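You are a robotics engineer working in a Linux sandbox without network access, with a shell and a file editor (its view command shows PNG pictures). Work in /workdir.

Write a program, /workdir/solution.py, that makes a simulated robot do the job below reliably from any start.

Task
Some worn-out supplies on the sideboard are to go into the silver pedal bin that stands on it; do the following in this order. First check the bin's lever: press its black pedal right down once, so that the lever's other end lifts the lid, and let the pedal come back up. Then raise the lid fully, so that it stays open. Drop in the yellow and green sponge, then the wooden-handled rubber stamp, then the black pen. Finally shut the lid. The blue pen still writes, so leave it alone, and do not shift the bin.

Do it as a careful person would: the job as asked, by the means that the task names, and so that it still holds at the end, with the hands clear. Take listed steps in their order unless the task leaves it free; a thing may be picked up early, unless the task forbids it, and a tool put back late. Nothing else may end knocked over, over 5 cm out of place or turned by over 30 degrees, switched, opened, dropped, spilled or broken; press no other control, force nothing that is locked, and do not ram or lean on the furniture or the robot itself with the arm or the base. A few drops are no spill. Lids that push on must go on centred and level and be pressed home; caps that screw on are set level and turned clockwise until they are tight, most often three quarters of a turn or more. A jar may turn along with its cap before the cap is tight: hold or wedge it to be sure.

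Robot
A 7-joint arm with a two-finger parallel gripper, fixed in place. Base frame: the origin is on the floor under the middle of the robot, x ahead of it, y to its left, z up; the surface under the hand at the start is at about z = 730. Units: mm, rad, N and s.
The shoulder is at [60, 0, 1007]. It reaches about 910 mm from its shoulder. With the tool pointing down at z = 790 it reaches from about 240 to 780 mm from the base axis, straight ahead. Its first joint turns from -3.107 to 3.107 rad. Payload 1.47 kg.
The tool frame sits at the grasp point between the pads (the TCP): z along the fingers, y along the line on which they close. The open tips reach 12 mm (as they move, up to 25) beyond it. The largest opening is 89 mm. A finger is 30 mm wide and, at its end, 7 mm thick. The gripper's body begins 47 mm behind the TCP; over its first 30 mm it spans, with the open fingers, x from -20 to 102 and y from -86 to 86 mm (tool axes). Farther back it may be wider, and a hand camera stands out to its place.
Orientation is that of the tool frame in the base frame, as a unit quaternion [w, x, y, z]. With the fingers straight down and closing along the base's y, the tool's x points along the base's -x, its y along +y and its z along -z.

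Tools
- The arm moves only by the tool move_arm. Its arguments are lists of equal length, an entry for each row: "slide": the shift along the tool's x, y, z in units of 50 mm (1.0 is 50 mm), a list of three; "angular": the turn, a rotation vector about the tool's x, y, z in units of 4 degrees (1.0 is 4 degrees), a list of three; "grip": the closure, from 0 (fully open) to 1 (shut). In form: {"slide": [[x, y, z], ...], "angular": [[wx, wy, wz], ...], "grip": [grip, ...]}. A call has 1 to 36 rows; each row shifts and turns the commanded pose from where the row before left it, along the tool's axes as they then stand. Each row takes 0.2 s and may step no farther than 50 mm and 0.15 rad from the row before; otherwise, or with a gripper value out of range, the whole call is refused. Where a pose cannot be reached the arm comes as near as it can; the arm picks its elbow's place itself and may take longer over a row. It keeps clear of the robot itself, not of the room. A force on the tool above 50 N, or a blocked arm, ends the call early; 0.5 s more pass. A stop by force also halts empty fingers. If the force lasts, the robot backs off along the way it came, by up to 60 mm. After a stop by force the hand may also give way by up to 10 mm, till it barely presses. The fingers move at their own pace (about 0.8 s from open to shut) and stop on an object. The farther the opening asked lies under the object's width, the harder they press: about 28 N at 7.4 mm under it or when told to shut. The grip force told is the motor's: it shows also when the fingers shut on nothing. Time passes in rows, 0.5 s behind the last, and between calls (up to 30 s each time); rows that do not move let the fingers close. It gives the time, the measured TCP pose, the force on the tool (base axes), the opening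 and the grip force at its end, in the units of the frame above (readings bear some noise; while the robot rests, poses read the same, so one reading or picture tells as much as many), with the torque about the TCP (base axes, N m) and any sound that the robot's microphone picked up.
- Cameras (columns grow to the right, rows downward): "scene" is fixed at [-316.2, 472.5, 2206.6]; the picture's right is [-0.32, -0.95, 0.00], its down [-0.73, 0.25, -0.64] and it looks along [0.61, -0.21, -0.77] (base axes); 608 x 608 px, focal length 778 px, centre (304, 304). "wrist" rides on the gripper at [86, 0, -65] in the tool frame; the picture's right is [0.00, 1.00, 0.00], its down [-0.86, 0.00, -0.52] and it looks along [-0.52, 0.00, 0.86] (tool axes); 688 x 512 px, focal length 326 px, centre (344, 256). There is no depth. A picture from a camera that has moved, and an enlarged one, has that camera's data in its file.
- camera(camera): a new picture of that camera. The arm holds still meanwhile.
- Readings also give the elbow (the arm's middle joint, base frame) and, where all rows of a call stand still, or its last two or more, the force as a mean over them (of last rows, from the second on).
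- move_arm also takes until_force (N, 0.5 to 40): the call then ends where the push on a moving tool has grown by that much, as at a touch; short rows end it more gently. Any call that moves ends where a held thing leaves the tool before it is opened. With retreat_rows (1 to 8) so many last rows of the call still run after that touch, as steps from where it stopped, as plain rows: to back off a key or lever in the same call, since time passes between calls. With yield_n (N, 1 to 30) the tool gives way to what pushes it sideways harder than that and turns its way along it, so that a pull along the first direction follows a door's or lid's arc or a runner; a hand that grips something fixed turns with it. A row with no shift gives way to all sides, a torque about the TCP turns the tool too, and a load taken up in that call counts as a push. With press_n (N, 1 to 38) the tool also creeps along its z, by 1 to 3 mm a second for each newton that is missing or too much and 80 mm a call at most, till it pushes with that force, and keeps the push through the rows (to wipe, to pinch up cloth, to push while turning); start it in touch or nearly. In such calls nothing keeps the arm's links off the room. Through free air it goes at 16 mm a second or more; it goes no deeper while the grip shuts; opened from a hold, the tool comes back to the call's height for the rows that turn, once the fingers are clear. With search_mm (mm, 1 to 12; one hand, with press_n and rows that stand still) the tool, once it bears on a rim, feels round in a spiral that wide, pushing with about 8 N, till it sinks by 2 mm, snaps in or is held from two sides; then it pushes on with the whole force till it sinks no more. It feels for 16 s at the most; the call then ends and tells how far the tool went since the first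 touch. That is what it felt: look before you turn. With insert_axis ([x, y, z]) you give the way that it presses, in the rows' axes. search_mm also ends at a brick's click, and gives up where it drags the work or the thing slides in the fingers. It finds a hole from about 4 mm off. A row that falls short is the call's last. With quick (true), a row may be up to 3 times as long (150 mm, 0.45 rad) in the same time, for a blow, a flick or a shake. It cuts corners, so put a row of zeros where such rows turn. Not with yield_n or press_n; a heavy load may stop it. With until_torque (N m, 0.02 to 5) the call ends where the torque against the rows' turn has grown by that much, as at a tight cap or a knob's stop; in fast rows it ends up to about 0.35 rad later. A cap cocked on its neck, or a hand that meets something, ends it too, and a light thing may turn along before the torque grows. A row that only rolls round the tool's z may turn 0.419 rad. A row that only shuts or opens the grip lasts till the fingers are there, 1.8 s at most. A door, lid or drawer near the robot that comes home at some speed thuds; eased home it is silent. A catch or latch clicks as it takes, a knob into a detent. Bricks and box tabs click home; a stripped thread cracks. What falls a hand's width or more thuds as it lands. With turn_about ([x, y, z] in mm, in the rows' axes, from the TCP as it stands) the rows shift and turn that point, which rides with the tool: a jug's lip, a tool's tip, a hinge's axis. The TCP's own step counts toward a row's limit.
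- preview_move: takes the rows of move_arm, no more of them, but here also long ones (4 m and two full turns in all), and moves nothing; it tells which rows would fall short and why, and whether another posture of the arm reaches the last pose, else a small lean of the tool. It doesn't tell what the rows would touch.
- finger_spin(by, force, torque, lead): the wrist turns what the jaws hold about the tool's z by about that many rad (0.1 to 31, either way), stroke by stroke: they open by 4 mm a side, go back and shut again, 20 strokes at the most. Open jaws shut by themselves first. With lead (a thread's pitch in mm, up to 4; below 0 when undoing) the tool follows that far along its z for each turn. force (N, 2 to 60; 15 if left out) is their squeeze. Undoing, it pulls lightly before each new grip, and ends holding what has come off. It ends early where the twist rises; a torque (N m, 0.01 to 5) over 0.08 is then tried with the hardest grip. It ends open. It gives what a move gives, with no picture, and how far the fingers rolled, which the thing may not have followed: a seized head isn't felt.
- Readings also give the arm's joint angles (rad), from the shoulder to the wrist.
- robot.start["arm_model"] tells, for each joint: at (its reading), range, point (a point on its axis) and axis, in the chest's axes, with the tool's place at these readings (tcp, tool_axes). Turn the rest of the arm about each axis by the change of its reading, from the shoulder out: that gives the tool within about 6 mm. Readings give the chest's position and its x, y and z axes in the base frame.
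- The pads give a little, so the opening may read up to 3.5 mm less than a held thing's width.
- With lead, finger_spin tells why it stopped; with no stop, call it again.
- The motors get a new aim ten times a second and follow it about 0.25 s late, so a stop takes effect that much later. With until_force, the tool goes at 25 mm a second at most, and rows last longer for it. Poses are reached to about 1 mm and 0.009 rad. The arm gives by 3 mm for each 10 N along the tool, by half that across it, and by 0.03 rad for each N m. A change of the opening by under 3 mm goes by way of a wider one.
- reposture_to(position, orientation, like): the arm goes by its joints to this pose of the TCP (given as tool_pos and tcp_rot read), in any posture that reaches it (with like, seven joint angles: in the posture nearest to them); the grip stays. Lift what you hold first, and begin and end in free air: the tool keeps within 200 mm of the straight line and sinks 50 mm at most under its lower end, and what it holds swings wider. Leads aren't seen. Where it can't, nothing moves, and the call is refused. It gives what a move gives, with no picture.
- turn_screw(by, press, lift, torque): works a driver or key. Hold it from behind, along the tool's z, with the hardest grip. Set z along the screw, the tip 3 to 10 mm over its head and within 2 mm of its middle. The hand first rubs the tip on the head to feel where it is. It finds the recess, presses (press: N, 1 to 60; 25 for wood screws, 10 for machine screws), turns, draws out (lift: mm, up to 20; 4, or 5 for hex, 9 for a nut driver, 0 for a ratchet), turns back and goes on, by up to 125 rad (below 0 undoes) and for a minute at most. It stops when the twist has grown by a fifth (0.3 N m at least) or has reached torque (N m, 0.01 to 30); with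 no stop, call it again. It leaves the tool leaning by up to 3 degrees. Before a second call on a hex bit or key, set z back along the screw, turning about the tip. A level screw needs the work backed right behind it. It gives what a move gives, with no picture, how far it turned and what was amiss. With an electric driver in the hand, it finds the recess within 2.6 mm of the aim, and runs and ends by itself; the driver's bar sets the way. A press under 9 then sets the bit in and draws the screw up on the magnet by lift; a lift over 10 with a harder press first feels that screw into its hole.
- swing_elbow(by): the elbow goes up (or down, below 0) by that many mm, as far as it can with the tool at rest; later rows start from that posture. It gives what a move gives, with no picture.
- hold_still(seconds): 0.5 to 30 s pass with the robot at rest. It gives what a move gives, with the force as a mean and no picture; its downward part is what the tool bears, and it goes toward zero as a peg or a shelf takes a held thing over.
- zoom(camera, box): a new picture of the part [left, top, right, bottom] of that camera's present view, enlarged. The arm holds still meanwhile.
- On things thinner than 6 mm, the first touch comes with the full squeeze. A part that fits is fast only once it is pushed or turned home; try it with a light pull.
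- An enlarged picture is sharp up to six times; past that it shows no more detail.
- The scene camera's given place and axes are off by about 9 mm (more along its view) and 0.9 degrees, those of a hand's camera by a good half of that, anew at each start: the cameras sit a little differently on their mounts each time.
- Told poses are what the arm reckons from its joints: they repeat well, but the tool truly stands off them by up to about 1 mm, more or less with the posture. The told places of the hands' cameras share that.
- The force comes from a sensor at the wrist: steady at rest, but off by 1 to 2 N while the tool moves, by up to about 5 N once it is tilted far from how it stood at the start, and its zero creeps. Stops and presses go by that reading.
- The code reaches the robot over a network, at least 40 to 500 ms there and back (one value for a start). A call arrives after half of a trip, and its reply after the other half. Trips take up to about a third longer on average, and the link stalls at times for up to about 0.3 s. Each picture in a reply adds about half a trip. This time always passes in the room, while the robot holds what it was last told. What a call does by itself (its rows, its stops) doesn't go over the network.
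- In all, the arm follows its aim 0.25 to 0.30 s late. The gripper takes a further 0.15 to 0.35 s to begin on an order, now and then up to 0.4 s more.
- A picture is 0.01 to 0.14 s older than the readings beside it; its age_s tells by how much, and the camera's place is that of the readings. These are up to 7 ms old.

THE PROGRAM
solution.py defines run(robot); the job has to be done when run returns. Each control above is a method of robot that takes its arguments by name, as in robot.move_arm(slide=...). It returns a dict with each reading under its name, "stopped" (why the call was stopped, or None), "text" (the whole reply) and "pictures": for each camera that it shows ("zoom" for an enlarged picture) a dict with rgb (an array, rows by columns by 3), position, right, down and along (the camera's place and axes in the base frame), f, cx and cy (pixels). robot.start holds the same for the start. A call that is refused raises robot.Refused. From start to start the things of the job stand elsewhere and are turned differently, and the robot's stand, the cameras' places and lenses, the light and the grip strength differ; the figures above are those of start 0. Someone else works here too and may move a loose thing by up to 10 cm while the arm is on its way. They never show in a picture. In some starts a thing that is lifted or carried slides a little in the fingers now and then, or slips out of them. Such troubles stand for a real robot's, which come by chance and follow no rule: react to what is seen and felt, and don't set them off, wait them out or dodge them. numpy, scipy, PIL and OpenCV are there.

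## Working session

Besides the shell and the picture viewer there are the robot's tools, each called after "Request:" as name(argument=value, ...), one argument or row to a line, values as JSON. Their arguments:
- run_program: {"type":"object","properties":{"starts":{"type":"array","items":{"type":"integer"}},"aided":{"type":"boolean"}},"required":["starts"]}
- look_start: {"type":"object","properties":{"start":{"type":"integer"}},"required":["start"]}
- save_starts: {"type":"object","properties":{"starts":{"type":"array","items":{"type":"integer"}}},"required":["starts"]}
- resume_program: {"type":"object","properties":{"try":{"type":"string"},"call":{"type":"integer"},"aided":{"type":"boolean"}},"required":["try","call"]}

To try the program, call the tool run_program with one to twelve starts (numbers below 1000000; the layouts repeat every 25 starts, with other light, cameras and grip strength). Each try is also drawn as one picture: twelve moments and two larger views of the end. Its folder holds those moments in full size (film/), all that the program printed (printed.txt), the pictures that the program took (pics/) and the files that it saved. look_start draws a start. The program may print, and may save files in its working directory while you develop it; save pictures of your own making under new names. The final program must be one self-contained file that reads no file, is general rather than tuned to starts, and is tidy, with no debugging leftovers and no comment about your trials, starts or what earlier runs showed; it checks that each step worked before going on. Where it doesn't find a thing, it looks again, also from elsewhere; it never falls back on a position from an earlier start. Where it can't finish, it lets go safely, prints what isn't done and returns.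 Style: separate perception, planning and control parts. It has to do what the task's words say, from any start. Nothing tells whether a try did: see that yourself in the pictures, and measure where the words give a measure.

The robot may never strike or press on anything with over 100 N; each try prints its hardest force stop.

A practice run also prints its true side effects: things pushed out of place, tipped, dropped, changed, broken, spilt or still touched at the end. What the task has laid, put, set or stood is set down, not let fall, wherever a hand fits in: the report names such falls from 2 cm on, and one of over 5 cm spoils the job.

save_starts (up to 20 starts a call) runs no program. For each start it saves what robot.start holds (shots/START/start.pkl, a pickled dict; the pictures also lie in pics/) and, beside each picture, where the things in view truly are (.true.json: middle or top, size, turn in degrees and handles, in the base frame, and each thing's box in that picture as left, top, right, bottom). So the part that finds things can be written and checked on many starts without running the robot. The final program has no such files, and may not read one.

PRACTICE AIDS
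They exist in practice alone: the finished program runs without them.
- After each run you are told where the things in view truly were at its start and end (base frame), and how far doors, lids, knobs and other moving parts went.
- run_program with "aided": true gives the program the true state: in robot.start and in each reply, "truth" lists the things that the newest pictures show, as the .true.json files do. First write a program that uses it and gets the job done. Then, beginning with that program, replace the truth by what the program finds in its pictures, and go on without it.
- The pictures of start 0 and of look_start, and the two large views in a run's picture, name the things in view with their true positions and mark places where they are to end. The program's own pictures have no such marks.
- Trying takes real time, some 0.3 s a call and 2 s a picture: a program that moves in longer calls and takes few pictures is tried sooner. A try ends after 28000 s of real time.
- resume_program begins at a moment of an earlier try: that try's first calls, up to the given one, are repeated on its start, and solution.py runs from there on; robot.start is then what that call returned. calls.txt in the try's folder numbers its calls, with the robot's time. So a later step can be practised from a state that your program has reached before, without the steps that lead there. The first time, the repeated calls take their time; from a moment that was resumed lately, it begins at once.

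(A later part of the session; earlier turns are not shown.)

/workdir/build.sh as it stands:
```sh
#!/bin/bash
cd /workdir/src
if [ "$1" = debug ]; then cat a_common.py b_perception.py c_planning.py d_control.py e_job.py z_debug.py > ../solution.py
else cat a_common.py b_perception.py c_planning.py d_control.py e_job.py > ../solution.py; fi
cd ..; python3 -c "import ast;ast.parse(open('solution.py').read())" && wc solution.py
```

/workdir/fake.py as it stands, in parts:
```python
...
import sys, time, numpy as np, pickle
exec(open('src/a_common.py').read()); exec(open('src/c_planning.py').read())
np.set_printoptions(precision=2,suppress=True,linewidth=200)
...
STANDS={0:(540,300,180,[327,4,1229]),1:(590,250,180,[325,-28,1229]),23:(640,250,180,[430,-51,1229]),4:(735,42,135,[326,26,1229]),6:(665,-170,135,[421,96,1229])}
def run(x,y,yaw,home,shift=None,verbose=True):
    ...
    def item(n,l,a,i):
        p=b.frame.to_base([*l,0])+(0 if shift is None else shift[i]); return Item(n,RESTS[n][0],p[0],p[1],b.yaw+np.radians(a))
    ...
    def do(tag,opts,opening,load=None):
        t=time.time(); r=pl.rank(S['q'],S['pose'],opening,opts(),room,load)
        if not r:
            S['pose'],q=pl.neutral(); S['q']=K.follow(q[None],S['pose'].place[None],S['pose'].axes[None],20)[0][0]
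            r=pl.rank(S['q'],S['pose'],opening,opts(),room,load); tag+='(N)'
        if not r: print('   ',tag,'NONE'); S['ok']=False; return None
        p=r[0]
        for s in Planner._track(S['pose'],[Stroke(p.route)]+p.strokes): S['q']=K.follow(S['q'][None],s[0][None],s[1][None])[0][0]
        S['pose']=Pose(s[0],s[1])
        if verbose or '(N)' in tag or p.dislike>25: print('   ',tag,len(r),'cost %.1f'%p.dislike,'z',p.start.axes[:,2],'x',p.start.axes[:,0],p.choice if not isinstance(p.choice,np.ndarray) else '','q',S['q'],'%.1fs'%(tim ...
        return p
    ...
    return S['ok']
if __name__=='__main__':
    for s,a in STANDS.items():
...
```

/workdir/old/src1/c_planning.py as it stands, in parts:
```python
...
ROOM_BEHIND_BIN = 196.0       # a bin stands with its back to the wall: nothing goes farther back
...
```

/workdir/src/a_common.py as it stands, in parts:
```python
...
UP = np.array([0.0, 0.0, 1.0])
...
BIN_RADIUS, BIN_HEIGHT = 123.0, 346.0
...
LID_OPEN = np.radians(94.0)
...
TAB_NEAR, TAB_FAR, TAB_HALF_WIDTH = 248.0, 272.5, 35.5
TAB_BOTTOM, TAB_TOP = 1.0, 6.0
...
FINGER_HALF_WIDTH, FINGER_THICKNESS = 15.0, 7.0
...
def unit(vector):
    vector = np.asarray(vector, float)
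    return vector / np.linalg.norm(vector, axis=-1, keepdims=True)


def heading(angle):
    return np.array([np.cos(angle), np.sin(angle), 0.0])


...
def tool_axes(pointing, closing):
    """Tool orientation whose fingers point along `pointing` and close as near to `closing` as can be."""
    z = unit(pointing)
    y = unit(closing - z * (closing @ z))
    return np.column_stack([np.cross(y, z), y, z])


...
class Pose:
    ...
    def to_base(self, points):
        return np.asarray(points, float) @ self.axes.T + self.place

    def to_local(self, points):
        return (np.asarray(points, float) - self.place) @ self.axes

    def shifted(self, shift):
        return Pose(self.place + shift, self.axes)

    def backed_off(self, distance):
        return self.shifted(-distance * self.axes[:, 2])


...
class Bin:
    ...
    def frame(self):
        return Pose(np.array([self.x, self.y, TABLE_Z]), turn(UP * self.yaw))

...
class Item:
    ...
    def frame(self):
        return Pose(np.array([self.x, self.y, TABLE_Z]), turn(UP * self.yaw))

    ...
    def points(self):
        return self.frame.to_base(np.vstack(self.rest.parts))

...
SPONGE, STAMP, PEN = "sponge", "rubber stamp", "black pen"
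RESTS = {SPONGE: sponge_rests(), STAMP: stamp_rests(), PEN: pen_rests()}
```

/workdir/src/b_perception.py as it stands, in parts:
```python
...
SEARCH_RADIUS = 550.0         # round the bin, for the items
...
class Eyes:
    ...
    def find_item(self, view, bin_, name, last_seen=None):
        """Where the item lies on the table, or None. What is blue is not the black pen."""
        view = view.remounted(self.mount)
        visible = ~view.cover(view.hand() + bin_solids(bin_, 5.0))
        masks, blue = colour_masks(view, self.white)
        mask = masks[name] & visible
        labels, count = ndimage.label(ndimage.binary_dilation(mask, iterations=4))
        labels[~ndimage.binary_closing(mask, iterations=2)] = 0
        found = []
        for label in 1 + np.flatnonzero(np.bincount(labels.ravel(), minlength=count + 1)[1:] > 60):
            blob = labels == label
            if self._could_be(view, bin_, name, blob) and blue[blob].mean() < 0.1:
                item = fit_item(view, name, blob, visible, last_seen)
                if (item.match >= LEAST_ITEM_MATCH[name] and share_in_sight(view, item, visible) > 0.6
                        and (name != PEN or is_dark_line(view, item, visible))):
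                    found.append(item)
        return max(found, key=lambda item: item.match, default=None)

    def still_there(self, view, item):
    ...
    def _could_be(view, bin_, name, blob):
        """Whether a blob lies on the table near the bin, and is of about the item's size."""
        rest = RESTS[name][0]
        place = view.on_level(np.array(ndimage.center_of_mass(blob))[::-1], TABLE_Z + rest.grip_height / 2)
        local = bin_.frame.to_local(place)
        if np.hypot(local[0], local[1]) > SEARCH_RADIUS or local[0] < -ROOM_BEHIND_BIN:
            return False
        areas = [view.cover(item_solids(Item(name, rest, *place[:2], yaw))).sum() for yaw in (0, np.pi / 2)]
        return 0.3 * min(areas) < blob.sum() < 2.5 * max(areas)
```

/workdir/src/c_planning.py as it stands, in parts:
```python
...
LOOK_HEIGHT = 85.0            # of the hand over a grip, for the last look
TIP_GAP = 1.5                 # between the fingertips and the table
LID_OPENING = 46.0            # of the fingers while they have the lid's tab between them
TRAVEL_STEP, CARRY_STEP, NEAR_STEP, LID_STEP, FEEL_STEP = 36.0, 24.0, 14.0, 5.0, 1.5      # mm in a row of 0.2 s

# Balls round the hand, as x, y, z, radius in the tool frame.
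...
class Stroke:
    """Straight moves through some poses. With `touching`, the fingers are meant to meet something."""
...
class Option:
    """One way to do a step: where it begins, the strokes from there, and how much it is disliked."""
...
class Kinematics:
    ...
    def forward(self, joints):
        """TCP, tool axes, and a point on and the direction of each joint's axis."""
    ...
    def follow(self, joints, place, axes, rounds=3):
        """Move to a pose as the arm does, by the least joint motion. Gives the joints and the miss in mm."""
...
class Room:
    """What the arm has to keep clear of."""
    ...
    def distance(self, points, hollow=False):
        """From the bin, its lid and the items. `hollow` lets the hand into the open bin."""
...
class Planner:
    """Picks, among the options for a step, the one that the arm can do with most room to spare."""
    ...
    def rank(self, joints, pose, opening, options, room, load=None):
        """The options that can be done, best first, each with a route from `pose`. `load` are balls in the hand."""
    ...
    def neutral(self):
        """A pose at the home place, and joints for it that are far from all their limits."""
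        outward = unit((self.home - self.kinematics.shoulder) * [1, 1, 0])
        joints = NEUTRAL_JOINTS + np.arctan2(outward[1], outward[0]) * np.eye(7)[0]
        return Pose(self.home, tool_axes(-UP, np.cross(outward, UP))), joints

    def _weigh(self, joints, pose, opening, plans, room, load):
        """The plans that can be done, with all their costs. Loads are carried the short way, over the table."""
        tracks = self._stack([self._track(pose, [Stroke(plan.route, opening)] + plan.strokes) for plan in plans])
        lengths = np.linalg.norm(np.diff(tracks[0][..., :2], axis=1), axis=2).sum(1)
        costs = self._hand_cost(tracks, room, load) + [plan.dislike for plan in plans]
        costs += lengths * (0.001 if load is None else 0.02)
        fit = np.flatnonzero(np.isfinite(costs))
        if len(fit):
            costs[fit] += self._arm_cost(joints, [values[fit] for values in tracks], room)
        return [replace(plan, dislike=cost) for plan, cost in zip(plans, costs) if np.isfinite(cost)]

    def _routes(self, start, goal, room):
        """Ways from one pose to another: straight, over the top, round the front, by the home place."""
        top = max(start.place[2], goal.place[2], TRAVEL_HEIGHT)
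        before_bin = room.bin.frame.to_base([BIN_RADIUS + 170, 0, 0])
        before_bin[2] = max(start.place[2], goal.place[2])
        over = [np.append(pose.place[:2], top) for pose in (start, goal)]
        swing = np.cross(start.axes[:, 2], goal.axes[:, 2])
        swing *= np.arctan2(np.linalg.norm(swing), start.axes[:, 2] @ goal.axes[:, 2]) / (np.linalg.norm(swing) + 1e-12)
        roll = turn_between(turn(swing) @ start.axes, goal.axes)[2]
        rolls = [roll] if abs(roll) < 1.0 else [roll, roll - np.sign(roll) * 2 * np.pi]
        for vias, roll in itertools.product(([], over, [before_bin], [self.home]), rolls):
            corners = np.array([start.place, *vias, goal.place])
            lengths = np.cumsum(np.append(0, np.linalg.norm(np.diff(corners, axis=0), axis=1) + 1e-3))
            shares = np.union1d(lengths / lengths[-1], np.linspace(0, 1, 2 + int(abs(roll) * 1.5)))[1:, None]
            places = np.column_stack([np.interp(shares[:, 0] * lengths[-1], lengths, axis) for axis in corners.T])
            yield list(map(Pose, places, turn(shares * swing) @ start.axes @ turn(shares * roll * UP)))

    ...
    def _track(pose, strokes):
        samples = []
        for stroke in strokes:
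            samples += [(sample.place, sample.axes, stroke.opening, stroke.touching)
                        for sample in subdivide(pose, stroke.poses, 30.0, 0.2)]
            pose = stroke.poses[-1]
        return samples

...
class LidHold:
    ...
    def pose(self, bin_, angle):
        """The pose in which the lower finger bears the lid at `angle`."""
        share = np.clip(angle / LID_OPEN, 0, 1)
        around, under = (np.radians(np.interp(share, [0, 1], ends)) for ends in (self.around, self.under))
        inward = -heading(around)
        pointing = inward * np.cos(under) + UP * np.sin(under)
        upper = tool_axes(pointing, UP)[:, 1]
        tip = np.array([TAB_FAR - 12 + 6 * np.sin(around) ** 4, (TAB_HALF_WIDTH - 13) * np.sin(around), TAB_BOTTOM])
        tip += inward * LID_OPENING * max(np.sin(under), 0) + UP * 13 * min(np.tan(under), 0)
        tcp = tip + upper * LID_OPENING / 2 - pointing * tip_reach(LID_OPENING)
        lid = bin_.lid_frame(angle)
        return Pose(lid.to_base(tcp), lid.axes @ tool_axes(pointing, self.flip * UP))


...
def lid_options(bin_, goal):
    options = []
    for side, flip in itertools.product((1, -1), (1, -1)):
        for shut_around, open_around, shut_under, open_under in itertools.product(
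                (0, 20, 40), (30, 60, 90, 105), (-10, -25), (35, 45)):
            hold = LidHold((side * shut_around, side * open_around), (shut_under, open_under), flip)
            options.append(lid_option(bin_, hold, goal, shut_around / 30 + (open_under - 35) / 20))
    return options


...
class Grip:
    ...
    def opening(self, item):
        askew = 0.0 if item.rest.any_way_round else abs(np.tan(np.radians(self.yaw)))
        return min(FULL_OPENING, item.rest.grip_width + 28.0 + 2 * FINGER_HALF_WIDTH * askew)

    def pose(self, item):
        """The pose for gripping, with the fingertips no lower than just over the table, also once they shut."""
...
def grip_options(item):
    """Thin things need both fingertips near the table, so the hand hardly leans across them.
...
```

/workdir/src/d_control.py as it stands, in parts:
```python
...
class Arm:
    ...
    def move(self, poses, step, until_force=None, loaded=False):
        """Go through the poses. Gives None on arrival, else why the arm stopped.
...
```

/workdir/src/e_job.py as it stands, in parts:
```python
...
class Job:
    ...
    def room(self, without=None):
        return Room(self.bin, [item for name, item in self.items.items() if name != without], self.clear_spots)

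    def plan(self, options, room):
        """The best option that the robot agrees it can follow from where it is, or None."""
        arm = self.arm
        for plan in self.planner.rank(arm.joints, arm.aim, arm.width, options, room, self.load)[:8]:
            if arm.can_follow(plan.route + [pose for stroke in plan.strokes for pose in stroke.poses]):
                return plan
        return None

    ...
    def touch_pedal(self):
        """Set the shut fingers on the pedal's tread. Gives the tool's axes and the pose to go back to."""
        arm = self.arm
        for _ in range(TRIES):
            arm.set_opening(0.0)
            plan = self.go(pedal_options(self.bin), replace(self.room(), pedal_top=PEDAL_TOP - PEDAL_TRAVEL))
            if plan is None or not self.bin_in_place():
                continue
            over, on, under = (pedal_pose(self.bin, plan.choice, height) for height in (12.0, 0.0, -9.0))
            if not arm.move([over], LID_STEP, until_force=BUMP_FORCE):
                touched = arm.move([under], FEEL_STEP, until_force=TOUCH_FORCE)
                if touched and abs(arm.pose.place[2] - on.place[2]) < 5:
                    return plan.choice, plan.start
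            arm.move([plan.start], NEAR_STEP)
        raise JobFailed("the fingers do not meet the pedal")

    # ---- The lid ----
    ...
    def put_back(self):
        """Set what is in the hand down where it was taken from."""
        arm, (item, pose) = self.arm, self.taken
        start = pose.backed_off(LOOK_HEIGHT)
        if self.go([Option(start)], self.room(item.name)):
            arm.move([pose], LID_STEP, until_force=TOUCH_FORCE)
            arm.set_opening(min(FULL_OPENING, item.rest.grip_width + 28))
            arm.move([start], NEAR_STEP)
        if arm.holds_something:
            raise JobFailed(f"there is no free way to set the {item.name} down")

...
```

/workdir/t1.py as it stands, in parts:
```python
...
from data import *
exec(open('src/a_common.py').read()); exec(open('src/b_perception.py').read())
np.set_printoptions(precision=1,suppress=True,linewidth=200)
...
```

```bash
cd /workdir; python3 - <<'EOF'
import re
p='src/c_planning.py'; s=open(p).read()
old=s[s.index('        """The pose in which the lower finger bears the lid at `angle`."""'):s.index('        tcp = tip + upper * LID_OPENING / 2')]
new='''        """The pose in which the lower finger bears the lid at `angle`, on the tab and clear of the lid's rim."""
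        share = np.clip(angle / LID_OPEN, 0, 1)
        around, under = (np.radians(np.interp(share, [0, 1], ends)) for ends in (self.around, self.under))
        pointing = -heading(around) * np.cos(under) + UP * np.sin(under)
        upper = tool_axes(pointing, UP)[:, 1]
        tip = np.array([TAB_FAR - LID_OVERLAP + FINGER_HALF_WIDTH * abs(np.sin(around)),
                        (TAB_HALF_WIDTH - 13 - LID_OPENING * max(np.sin(under), 0)) * np.sin(around),
                        TAB_BOTTOM + LID_OVERLAP * min(np.tan(under), 0)])
'''
s=s.replace(old,new)
s=s.replace("(0, 20, 40), (30, 60, 90, 105), (-10, -25), (35, 45)):","(0, 20, 40), (70, 90, 105), (-10, -25), (35, 45)):")
s=s.replace("""LID_OPENING = 46.0            # of the fingers while they have the lid's tab between them
""","""LID_OPENING = 46.0            # of the fingers while they have the lid's tab between them
LID_OVERLAP = 17.0            # of the lower finger with the tab
""")
s=s.replace("""    start = pose.backed_off(LOOK_HEIGHT)
    return Option(start, [Stroke([pose, start], grip.opening(item), touching=True)], dislike, grip)""",
"""    stroke = Stroke([pose, pose.shifted(LOOK_HEIGHT * UP)], grip.opening(item), touching=True)
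    return Option(pose.backed_off(LOOK_HEIGHT), [stroke], dislike, grip)""")
s=s.replace("""        costs += lengths * (0.001 if load is None else 0.02)
""","""        forward = room.bin.frame.to_local(tracks[0])[..., 0]
        costs += 0.001 * lengths if load is None else 0.02 * lengths + 0.15 * (forward.max(1) - forward[:, 0])
""")
s=s.replace("""        before_bin = room.bin.frame.to_base([BIN_RADIUS + 170, 0, 0])
        before_bin[2] = max(start.place[2], goal.place[2])
        over = [np.append(pose.place[:2], top) for pose in (start, goal)]
""","""        before_bin = room.bin.frame.to_base([BIN_RADIUS + 170, 0, 0])
        before_bin[2] = max(start.place[2], goal.place[2])
        over = [np.append(pose.place[:2], top) for pose in (start, goal)]
        slanting = 0.6 * over[0] + 0.4 * over[1] + 30 * room.bin.front
""")
s=s.replace("itertools.product(([], over, [before_bin], [self.home]), rolls)","itertools.product(([], over, [slanting], [before_bin], [self.home]), rolls)")
s=s.replace('"""Ways from one pose to another: straight, over the top, round the front, by the home place."""','"""Ways from one pose to another: straight, over the top, slanting up, round the front, by the home place."""')
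open(p,'w').write(s)

p='src/e_job.py'; s=open(p).read()
s=s.replace("""        arm.move([plan.start], NEAR_STEP)
        return arm.holds_something
""","""        arm.move([plan.strokes[0].poses[-1] if arm.holds_something else plan.start], NEAR_STEP)
        return arm.holds_something
""")
open(p,'w').write(s)

p='src/b_perception.py'; s=open(p).read()
s=s.replace("""        return max(found, key=lambda item: item.match, default=None)
""","""        spot = last_seen.frame.place if last_seen else bin_.frame.place
        return max(found, key=lambda item: item.match - np.linalg.norm(item.frame.place - spot) / 800, default=None)
""")
s=s.replace('''        """Whether a blob lies on the table near the bin, and is of about the item's size."""''','''        """Whether a blob lies on the table near the bin, is seen steeply enough, and is of about the item's size."""''')
s=s.replace("""        if np.hypot(local[0], local[1]) > SEARCH_RADIUS or local[0] < -ROOM_BEHIND_BIN:
            return False
""","""        if (np.hypot(local[0], local[1]) > SEARCH_RADIUS or local[0] < -ROOM_BEHIND_BIN
                or unit(view.camera.place - place)[2] < 0.5):
            return False
""")
open(p,'w').write(s)

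s=open('fake.py').read()
s=s.replace("""        for s in Planner._track(""","""        if load is not None and verbose:
            tr=np.array([t[0] for t in Planner._track(S['pose'],[Stroke(p.route)])]); l=b.frame.to_local(tr); print('      route',l[::max(1,len(l)//7)].round().tolist())
        for s in Planner._track(""")
open('fake.py','w').write(s)
EOF
python3 fake.py | cut -c1-230
```

```text
0
    look 220 cost 0.8 z [ 0.14  0.13 -0.98] x [-0.97  0.21 -0.11] None q [ 0.92 -0.52  0.07  1.93 -0.01  1.54 -1.96] 0.9s
    pedal 69 cost 11.2 z [ 0.56 -0.   -0.83] x [-0.83 -0.   -0.56]  q [ 0.55 -0.25  0.43  2.66 -0.85  0.52 -1.44] 0.5s
    open 165 cost 10.1 z [ 0.92 -0.   -0.39] x [0. 1. 0.] LidHold(around=(0, 105), under=(-25, 35), flip=1) q [ 2.05 -1.02 -1.14  1.91  0.56 -0.02 -1.33] 2.8s
    grip sponge 109 cost 3.8 z [ 0.2   0.04 -0.98] x [0.96 0.2  0.21] Grip(yaw=12, lean_y=12, lean_x=0, along=0) q [ 0.1  -0.28  0.18  2.8   0.09  0.42 -0.02] 1.1s
      route [[133.0, 211.0, 143.0], [133.0, 211.0, 228.0], [133.0, 211.0, 314.0], [133.0, 211.0, 399.0], [119.0, 187.0, 456.0], [77.0, 117.0, 456.0], [36.0, 47.0, 456.0], [8.0, 0.0, 431.0]]
    drop 117 cost 7.1 z [ 0.  0. -1.] x [0.71 0.71 0.  ]  q [ 0.37  0.44  0.33  0.91 -0.14  1.81 -0.15] 1.0s
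    grip rubber stamp 72 cost 3.7 z [ 0.04  0.32 -0.94] x [0.85 0.49 0.21] Grip(yaw=300, lean_y=12, lean_x=15, along=0) q [-0.1   0.17  0.17  2.14  0.42  0.81 -0.77] 0.9s
      route [[-10.0, 211.0, 178.0], [-10.0, 211.0, 235.0], [-10.0, 211.0, 292.0], [-10.0, 211.0, 349.0], [-10.0, 211.0, 406.0], [-10.0, 211.0, 456.0], [-7.0, 152.0, 456.0], [-3.0, 93.0, 456.0], [0.0, 34.0, 456.0], [2.0, 5.0, 456.0
    drop 64 cost 9.8 z [ 0.22  0.11 -0.97] x [ 0.71 -0.71  0.08]  q [ 0.2   0.17  0.43  1.29 -0.11  1.45  1.39] 1.2s
    grip black pen 1 cost 9.1 z [ 0.11 -0.39 -0.91] x [ 0.24 -0.88  0.41] Grip(yaw=195, lean_y=24, lean_x=0, along=0) q [ 0.68  0.9   0.68  1.22 -0.73  1.59  2.7 ] 1.6s
      route [[152.0, -186.0, 144.0], [152.0, -186.0, 231.0], [152.0, -186.0, 317.0], [152.0, -186.0, 400.0], [140.0, -169.0, 456.0], [100.0, -111.0, 456.0], [52.0, -41.0, 456.0], [20.0, 6.0, 441.0]]
    drop 89 cost 11.8 z [ 0.42  0.21 -0.88] x [0.63 0.63 0.45]  q [-0.47 -0.24  0.94  1.82  0.21  0.97 -0.33] 2.4s
    shut 156 cost 7.2 z [ 0.54  0.77 -0.32] x [0.03 0.37 0.93] LidHold(around=(0, 70), under=(-25, 35), flip=1) q [-0.23 -1.56  1.08  2.58  0.74  0.7  -1.14] 2.1s
1
    look 221 cost 0.8 z [ 0.14  0.13 -0.98] x [-0.97  0.21 -0.11] None q [ 0.83 -0.54 -0.02  1.95 -0.03  1.54 -2.13] 0.9s
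    pedal 59 cost 10.9 z [ 0.56 -0.   -0.83] x [-0.83 -0.   -0.56]  q [ 0.36 -0.28  0.38  2.71 -0.91  0.37 -1.59] 0.5s
    open 162 cost 10.4 z [ 0.92 -0.   -0.39] x [0. 1. 0.] LidHold(around=(0, 105), under=(-25, 35), flip=1) q [ 2.05 -0.96 -1.27  1.72  0.68  0.2  -1.43] 2.8s
    grip sponge 126 cost 3.7 z [ 0.2   0.04 -0.98] x [0.96 0.2  0.21] Grip(yaw=12, lean_y=12, lean_x=0, along=0) q [ 0.43 -0.15 -0.35  2.66 -0.06  0.41 -0.08] 1.0s
      route [[133.0, 211.0, 143.0], [133.0, 211.0, 228.0], [133.0, 211.0, 314.0], [133.0, 211.0, 399.0], [119.0, 188.0, 456.0], [78.0, 118.0, 456.0], [37.0, 49.0, 456.0], [9.0, 3.0, 440.0]]
    drop 107 cost 8.0 z [ 0.08  0.23 -0.97] x [0.69 0.69 0.22]  q [ 0.61  0.28 -0.32  1.22  0.28  1.52 -0.48] 1.0s
    grip rubber stamp 69 cost 3.8 z [ 0.04  0.32 -0.94] x [0.85 0.49 0.21] Grip(yaw=300, lean_y=12, lean_x=15, along=0) q [ 0.34  0.34 -0.43  1.92  0.58  0.97 -0.96] 1.0s
      route [[-10.0, 211.0, 178.0], [-10.0, 211.0, 235.0], [-10.0, 211.0, 292.0], [-10.0, 211.0, 349.0], [-10.0, 211.0, 406.0], [-10.0, 211.0, 456.0], [-7.0, 152.0, 456.0], [-3.0, 93.0, 456.0], [0.0, 34.0, 456.0], [2.0, 5.0, 456.0
    drop 66 cost 9.8 z [ 0.22  0.11 -0.97] x [ 0.71 -0.71  0.08]  q [ 0.77  0.27 -0.45  1.17  0.14  1.48  1.14] 1.1s
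    grip black pen 56 cost 4.6 z [ 0.09 -0.21 -0.97] x [-0.   -0.98  0.21] Grip(yaw=180, lean_y=12, lean_x=5, along=0) q [ 1.24  0.59 -0.4   1.63  0.02  1.07  2.44] 1.6s
      route [[151.0, -181.0, 146.0], [151.0, -181.0, 235.0], [151.0, -181.0, 325.0], [151.0, -181.0, 414.0], [134.0, -158.0, 456.0], [83.0, -89.0, 456.0], [31.0, -20.0, 456.0]]
    drop 65 cost 10.1 z [ 0.22  0.11 -0.97] x [ 0.71 -0.71  0.08]  q [ 0.84  0.18 -0.46  1.36  0.1   1.37  1.16] 1.2s
    shut 148 cost 7.4 z [ 0.54  0.77 -0.32] x [0.03 0.37 0.93] LidHold(around=(0, 70), under=(-25, 35), flip=1) q [-0.01 -1.07  0.8   2.72 -0.2   0.35 -0.59] 2.5s
23
    look 195 cost 0.9 z [ 0.14  0.13 -0.98] x [-0.97  0.21 -0.11] None q [ 0.61 -0.43  0.05  1.87  0.03  1.51 -2.28] 0.8s
    pedal 58 cost 9.9 z [ 0.56 -0.   -0.83] x [-0.83 -0.   -0.56]  q [ 0.16 -0.14  0.47  2.59 -0.98  0.33 -1.61] 0.5s
    open 129 cost 10.8 z [ 0.92 -0.   -0.39] x [-0. -1.  0.] LidHold(around=(0, 105), under=(-25, 35), flip=-1) q [ 0.05  0.28 -0.06  1.42  1.86  1.03  1.45] 2.8s
    grip sponge 62 cost 3.3 z [ 0.21 -0.   -0.98] x [ 0.98 -0.    0.21] Grip(yaw=0, lean_y=12, lean_x=0, along=0) q [-0.21  0.02  0.3   2.49 -0.06  0.43  0.14] 1.0s
      route [[133.0, 210.0, 143.0], [133.0, 210.0, 228.0], [133.0, 210.0, 314.0], [133.0, 210.0, 399.0], [119.0, 187.0, 456.0], [79.0, 117.0, 456.0], [38.0, 48.0, 456.0], [11.0, 2.0, 440.0]]
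    drop 114 cost 9.5 z [ 0.22  0.11 -0.97] x [ 0.98 -0.    0.22]  q [ 0.08  0.4   0.48  1.09 -0.19  1.45  0.5 ] 1.0s
    grip rubber stamp 69 cost 3.7 z [ 0.04  0.32 -0.94] x [-0.85 -0.49 -0.21] Grip(yaw=120, lean_y=-12, lean_x=-15, along=0) q [-0.15  0.47  0.13  1.7   0.34  0.96  2.36] 0.9s
      route [[-10.0, 211.0, 175.0], [-10.0, 211.0, 252.0], [-10.0, 211.0, 328.0], [-10.0, 211.0, 404.0], [-7.0, 186.0, 456.0], [2.0, 111.0, 456.0], [11.0, 36.0, 456.0]]
    drop 82 cost 10.9 z [ 0.23 -0.08 -0.97] x [ 0.97 -0.    0.23]  q [ 0.26  0.55  0.46  0.73 -0.44  1.74  0.54] 1.3s
    grip black pen 13 cost 8.5 z [ 0.11 -0.39 -0.91] x [ 0.24 -0.88  0.41] Grip(yaw=195, lean_y=24, lean_x=0, along=0) q [ 0.6   0.91  0.56  1.15 -0.72  1.54  2.5 ] 1.7s
      route [[152.0, -186.0, 144.0], [152.0, -186.0, 231.0], [152.0, -186.0, 317.0], [152.0, -186.0, 400.0], [140.0, -169.0, 456.0], [100.0, -111.0, 456.0], [52.0, -41.0, 456.0], [20.0, 6.0, 441.0]]
    drop 46 cost 11.7 z [ 0.42  0.21 -0.88] x [0.63 0.63 0.45]  q [-0.63  0.21  1.16  1.57 -0.23  1.   -0.2 ] 1.4s
    shut 66 cost 9.6 z [ 0.68  0.68 -0.29] x [-0.03 -0.37 -0.93] LidHold(around=(0, 70), under=(-25, 45), flip=-1) q [-0.57 -1.48  1.13  2.55  1.2   0.56  1.51] 2.2s
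4
    look 163 cost 0.8 z [ 0.26  0.03 -0.96] x [-0.42  0.9  -0.09] None q [ 0.47 -0.02  0.05  1.5  -0.11  1.41 -1.5 ] 0.8s
    pedal 77 cost 8.5 z [ 0.4  -0.4  -0.83] x [-0.59  0.59 -0.56]  q [ 0.51  0.32  0.    1.97 -0.8   0.85 -1.29] 0.5s
    open 67 cost 10.1 z [ 0.65 -0.65 -0.39] x [0.71 0.71 0.  ] LidHold(around=(0, 70), under=(-25, 45), flip=1) q [ 0.44  0.17 -0.61  1.38  0.53  0.38 -0.7 ] 2.7s
    grip sponge 115 cost 2.2 z [ 0.15 -0.15 -0.98] x [ 0.69 -0.69  0.21] Grip(yaw=0, lean_y=12, lean_x=0, along=0) q [ 0.24 -0.   -0.23  2.48 -0.3   0.54  1.04] 1.2s
      route [[133.0, 210.0, 142.0], [133.0, 210.0, 224.0], [133.0, 210.0, 306.0], [133.0, 210.0, 388.0], [133.0, 210.0, 456.0], [87.0, 134.0, 456.0], [41.0, 57.0, 456.0], [10.0, 6.0, 435.0]]
    drop 35 cost 12.8 z [ 0.42  0.21 -0.88] x [ 0.9  -0.    0.43]  q [ 0.29  0.38 -0.42  1.17  0.42  1.2  -0.18] 0.4s
    grip rubber stamp 76 cost 3.7 z [ 0.2   0.26 -0.94] x [-0.25  0.94  0.21] Grip(yaw=60, lean_y=12, lean_x=-15, along=0) q [ 0.05  0.3  -0.39  1.98  0.58  0.85 -2.51] 1.0s
      route [[-10.0, 211.0, 178.0], [-10.0, 211.0, 235.0], [-10.0, 211.0, 292.0], [-10.0, 211.0, 349.0], [-10.0, 211.0, 405.0], [-10.0, 211.0, 458.0], [-5.0, 153.0, 458.0], [1.0, 95.0, 458.0], [7.0, 38.0, 458.0], [10.0, 9.0, 458.0
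    drop 27 cost 13.4 z [ 0.42  0.21 -0.88] x [0.63 0.63 0.45]  q [ 0.26  0.4  -0.4   1.07  0.42  1.28 -0.87] 0.6s
    grip black pen 37 cost 18.2 z [ 0.59 -0.   -0.81] x [ 0.81 -0.    0.59] Grip(yaw=-45, lean_y=36, lean_x=0, along=-25) q [ 0.81  0.86 -0.49  1.5   0.12  0.3   0.48] 1.4s
      route [[159.0, -181.0, 143.0], [154.0, -170.0, 199.0], [149.0, -158.0, 255.0], [143.0, -147.0, 311.0], [138.0, -136.0, 366.0], [134.0, -126.0, 411.0], [129.0, -117.0, 456.0], [88.0, -82.0, 446.0], [47.0, -48.0, 435.0], [6.0,
    drop 43 cost 11.3 z [ 0.45 -0.15 -0.88] x [ 0.64 -0.64  0.43]  q [ 0.63  0.51 -0.75  1.11  0.2   1.17  0.73] 0.7s
    shut 102 cost 7.2 z [ 0.93  0.16 -0.32] x [0.28 0.24 0.93] LidHold(around=(0, 70), under=(-25, 35), flip=1) q [ 0.82  0.13 -0.1   1.83 -1.21  1.37  0.33] 2.1s
6
    look 180 cost 0.7 z [-0.02 -0.25 -0.97] x [-0.89  0.44 -0.09] None q [ 0.41 -0.09 -0.14  1.5  -0.25  1.81 -2.45] 0.9s
    pedal 70 cost 9.5 z [ 0.4  -0.4  -0.83] x [-0.59  0.59 -0.56]  q [ 0.19 -0.07 -0.14  2.5  -1.03  0.52 -1.44] 0.5s
    open 76 cost 10.1 z [ 0.65 -0.65 -0.39] x [0.71 0.71 0.  ] LidHold(around=(0, 105), under=(-25, 35), flip=1) q [ 1.49 -1.06 -1.31  1.66  0.22  0.07 -1.1 ] 2.8s
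    grip sponge 129 cost 3.8 z [ 0.17 -0.11 -0.98] x [ 0.82 -0.53  0.21] Grip(yaw=12, lean_y=12, lean_x=0, along=0) q [-0.04 -0.06 -0.52  2.57 -0.08  0.42  0.08] 1.0s
      route [[133.0, 211.0, 143.0], [133.0, 211.0, 228.0], [133.0, 211.0, 314.0], [133.0, 211.0, 399.0], [119.0, 188.0, 456.0], [78.0, 118.0, 456.0], [37.0, 49.0, 456.0], [9.0, 3.0, 440.0]]
    drop 120 cost 8.5 z [ 0.22  0.11 -0.97] x [ 0.98 -0.    0.22]  q [-0.03  0.5  -0.55  0.93  0.46  1.62 -0.46] 1.0s
    grip rubber stamp 45 cost 4.0 z [ 0.26  0.2  -0.94] x [ 0.94 -0.25  0.21] Grip(yaw=300, lean_y=12, lean_x=15, along=0) q [-0.21  0.43 -0.59  1.83  0.69  1.   -0.91] 1.0s
      route [[-10.0, 211.0, 178.0], [-10.0, 211.0, 234.0], [-10.0, 211.0, 290.0], [-10.0, 211.0, 347.0], [-10.0, 211.0, 403.0], [-10.0, 211.0, 459.0], [-5.0, 156.0, 459.0], [-0.0, 101.0, 459.0], [4.0, 46.0, 459.0], [9.0, -9.0, 459
    drop 32 cost 10.5 z [ 0.23 -0.08 -0.97] x [ 0.69 -0.69  0.22]  q [ 0.09  0.55 -0.68  0.79  0.37  1.64  0.38] 1.1s
    grip black pen 72 cost 4.2 z [-0.15 -0.15 -0.98] x [-0.69 -0.69  0.21] Grip(yaw=180, lean_y=12, lean_x=0, along=0) q [ 0.45  0.89 -0.52  1.16  0.27  1.34  2.34] 1.6s
      route [[147.0, -174.0, 142.0], [143.0, -162.0, 197.0], [139.0, -150.0, 252.0], [134.0, -138.0, 308.0], [130.0, -126.0, 363.0], [127.0, -116.0, 409.0], [123.0, -106.0, 456.0], [86.0, -69.0, 452.0], [48.0, -31.0, 447.0], [10.0
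    drop 60 cost 16.6 z [ 0.22  0.11 -0.97] x [-0.98  0.   -0.22]  q [-0.01  0.58 -0.7   0.79  0.58  1.73  2.67] 1.0s
    shut 111 cost 7.9 z [ 0.93  0.16 -0.32] x [0.28 0.24 0.93] LidHold(around=(0, 70), under=(-25, 35), flip=1) q [-0.84 -0.84  0.87  2.53 -0.57  0.41 -0.23] 1.8s
```

```bash
cd /workdir; cat > cover.py <<'EOF'
"""Offline: can the planner grip an item that was moved or fell? (from the neutral posture)"""
from fake import *
import multiprocessing as mp
HOME={SPONGE:(130,210),STAMP:(-10,210),PEN:(149,-175)}
def one(a):
    stand,name,rest,lx,ly,ang=a
    x,y,yaw,home=STANDS[stand]; b=Bin(x,y,np.radians(yaw),LID_OPEN); pl=Planner(K,np.array(home,float)); pose,q=pl.neutral()
    q=K.follow(q[None],pose.place[None],pose.axes[None],20)[0][0]
    p=b.frame.to_base([lx,ly,0]); it=Item(name,RESTS[name][rest],p[0],p[1],b.yaw+np.radians(ang))
    l=b.frame.to_local(it.points)
    if l[:,0].max()>262 or l[:,1].max()>308 or Room(b).distance(np.vstack([it.points,it.points.mean(0)])).min()<1: return a,'x'
    others=[Item(n,RESTS[n][0],*b.frame.to_base([*HOME[n],0])[:2],b.yaw+np.pi/2) for n in list(RESTS)[list(RESTS).index(name)+1:]]
    room=Room(b,others,[b.frame.to_base([*h,0]) for h in HOME.values()]+[p])
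    if Room(b,others).distance(it.points).min()<1: return a,'x'
    r=pl.rank(q,pose,88.7,grip_options(it),room)
    return a,(round(r[0].dislike) if r else None)
if __name__=='__main__':
    name={'pen':PEN,'stamp':STAMP,'sponge':SPONGE}[sys.argv[1]]; rest=int(sys.argv[2]); angs=eval(sys.argv[3]); stands=eval(sys.argv[4])
    h=HOME[name]; offs=[(dx,dy) for dx in(-100,-50,0,50,100) for dy in(-100,-50,0,50,100) if np.hypot(dx,dy)<115]
    jobs=[(s,name,rest,h[0]+dx,h[1]+dy,a) for s in stands for a in angs for dx,dy in offs]
    with mp.Pool(2) as P: R=dict(P.map(one,jobs))
    for s in stands:
        print('stand',s,'rows x, columns y',[h[1]+d for d in(-100,-50,0,50,100)],'angles',angs)
        for dx in(-100,-50,0,50,100):
            print('%5d'%(h[0]+dx),' | '.join(' '.join('%4s'%R.get((s,name,rest,h[0]+dx,h[1]+dy,a),'') for dy in(-100,-50,0,50,100)) for a in angs))
EOF
export OMP_NUM_THREADS=1; time python3 cover.py pen 0 "(90,135,0,45)" "(0,23,4,6)"
```

```text
stand 0 rows x, columns y [-275, -225, -175, -125, -75] angles (90, 135, 0, 45)
   49        21    x    x      |        12   15    x      |         7   12    x      |        14   28    x     
   99    8   11   18    x    x |    5    5   10    x    x |    4    6    7   14    x |    5    8   15   27    x
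  149    4    4    6   11    x |    3    5    5    6    x |    3    4    4    8    x |    5    4    7   17   26
  199    3    3    3    3    6 |    2    3    3    4    x |    x    x    x    x    x |    2    2    4    6   12
  249         2    2    2      |         x    x    x      |         x    x    x      |         x    x    x     
stand 23 rows x, columns y [-275, -225, -175, -125, -75] angles (90, 135, 0, 45)
   49        19    x    x      |         6   13    x      |         8   13    x      |        16   30    x     
   99   13   14   15    x    x |    4    5    6    x    x |    3    4    7   13    x |    7   11   15   27    x
  149    4    3    8    8    x |    3    3    5    4    x |    3    3    4    7    x |    3    6    8   17   26
  199    2    3    4    5    5 |    2    2    3    2    x |    x    x    x    x    x |    2    2    3    5   12
  249         2    2    2      |         x    x    x      |         x    x    x      |         x    x    x     
stand 4 rows x, columns y [-275, -225, -175, -125, -75] angles (90, 135, 0, 45)
   49        48    x    x      |        31   26    x      |        12   11    x      |        15   30    x     
   99   23   27   39    x    x | None   21   16    x    x |   15    8    7   14    x |   10   11   14   27    x
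  149   16   17   21   21    x |   37   18   11    8    x |   13    8    4    7    x |    6    5    8   16   26
  199    7    8   10   12   12 |   20   17    6    3    x |    x    x    x    x    x |    5    4    4    7   11
  249         2    2    2      |         x    x    x      |         x    x    x      |         x    x    x     
stand 6 rows x, columns y [-275, -225, -175, -125, -75] angles (90, 135, 0, 45)
   49        15    x    x      |         4    9    x      |         5   11    x      |        14   27    x     
   99   11   13   14    x    x |    5    3    4    x    x |    2    3    5   11    x |    4   10   14   28    x
  149    1    4    5    6    x |    1    2    3    3    x |    1    1    3    7    x |    1    3    5   14   26
  199    1    1    1    2    4 |    1    1    1    1    x |    x    x    x    x    x |    1    1    1    4   11
  249         1    1    1      |         x    x    x      |         x    x    x      |         x    x    x     
real	2m17.896s
user	4m25.206s
sys	0m7.732s
```

```bash
cd /workdir; export OMP_NUM_THREADS=1; python3 cover.py sponge 0 "(0,45,90,135)" "(0,6)"; python3 cover.py stamp 0 "(90,)" "(0,23,4,6)"; python3 cover.py stamp 1 "(0,45,90,135)" "(0,4)"
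```

```text
stand 0 rows x, columns y [110, 160, 210, 260, 310] angles (0, 45, 90, 135)
   30         x    x    x      |         x    x    x      |         x   30    x      |         x    x    x     
   80    x   12    5    3    x |    x    7    4    x    x |    x    x   15    5    x |    x   20    9    x    x
  130    x    4    2    2    x |    x    4    2    x    x |    x    3    2    1    x |   27   10    2    x    x
  180    7    2    1    1    x |    4    3    1    x    x |    4    1    1    1    x |   11    3    1    x    x
  230         x    x    x      |         x    x    x      |         1    2    3      |         x    x    x     
stand 6 rows x, columns y [110, 160, 210, 260, 310] angles (0, 45, 90, 135)
   30         x    x    x      |         x    x    x      |         x   28    x      |         x    x    x     
   80    x   12    5    4    x |    x    7    3    x    x |    x    x   14    6    x |    x   20    9    x    x
  130    x    5    2    2    x |    x    4    1    x    x |    x    4    2    2    x |   22   10    3    x    x
  180    9    2    1    1    x |    2    1    1    x    x |    3    2    2    2    x |    9    3    1    x    x
  230         x    x    x      |         x    x    x      |         1    2    2      |         x    x    x     
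stand 0 rows x, columns y [110, 160, 210, 260, 310] angles (90,)
 -110        10    3    2     
  -60    x   10    3    1    x
  -10    x   11    3    1    x
   40    x    9    3    1    x
   90         5    2    1     
stand 23 rows x, columns y [110, 160, 210, 260, 310] angles (90,)
 -110         9    3    2     
  -60    x   10    2    1    x
  -10    x   11    3    1    x
   40    x    9    2    1    x
   90         5    1    1     
stand 4 rows x, columns y [110, 160, 210, 260, 310] angles (90,)
 -110         9    3    2     
  -60    x   11    3    1    x
  -10    x   11    3    1    x
   40    x    9    3    1    x
   90         5    2    1     
stand 6 rows x, columns y [110, 160, 210, 260, 310] angles (90,)
 -110        19    8    6     
  -60    x   22    8    4    x
  -10    x   13    5    2    x
   40    x    9    3    2    x
   90         6    2    1     
stand 0 rows x, columns y [110, 160, 210, 260, 310] angles (0, 45, 90, 135)
 -110        20    7    4      |        10    2    2      |         9    7    6      |        13    6    3     
  -60    x   25    6    1    x |    x    x    3    1    x |    x    x    7    2    x |    x    x    3    1    x
  -10    x   31    9    1    x |    x    x    3    1    x |    x    x    8    2    x |    x    x    2    1    x
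   40    x   21    5    1    x |    x    x    2    1    x |    x    x    7    2    x |    x    x    3    1    x
   90         9    2    1      |         x    3    1      |         x    4    1      |        12    3    1     
stand 4 rows x, columns y [110, 160, 210, 260, 310] angles (0, 45, 90, 135)
 -110        19    5    3      |        10    2    2      |        10    9    6      |        13    6    3     
  -60    x   25    5    2    x |    x    x    3    1    x |    x    x    7    2    x |    x    x    3    1    x
  -10    x   32    9    1    x |    x    x    3    1    x |    x    x    8    2    x |    x    x    2    1    x
   40    x   23    5    1    x |    x    x    4    1    x |    x    x    7    2    x |    x    x    3    1    x
   90         8    2    1      |         x    4    1      |         x    4    1      |        13    3    1     
```

```bash
cd /workdir; ./build.sh debug
```

```text
 1587  8931 77046 solution.py
```

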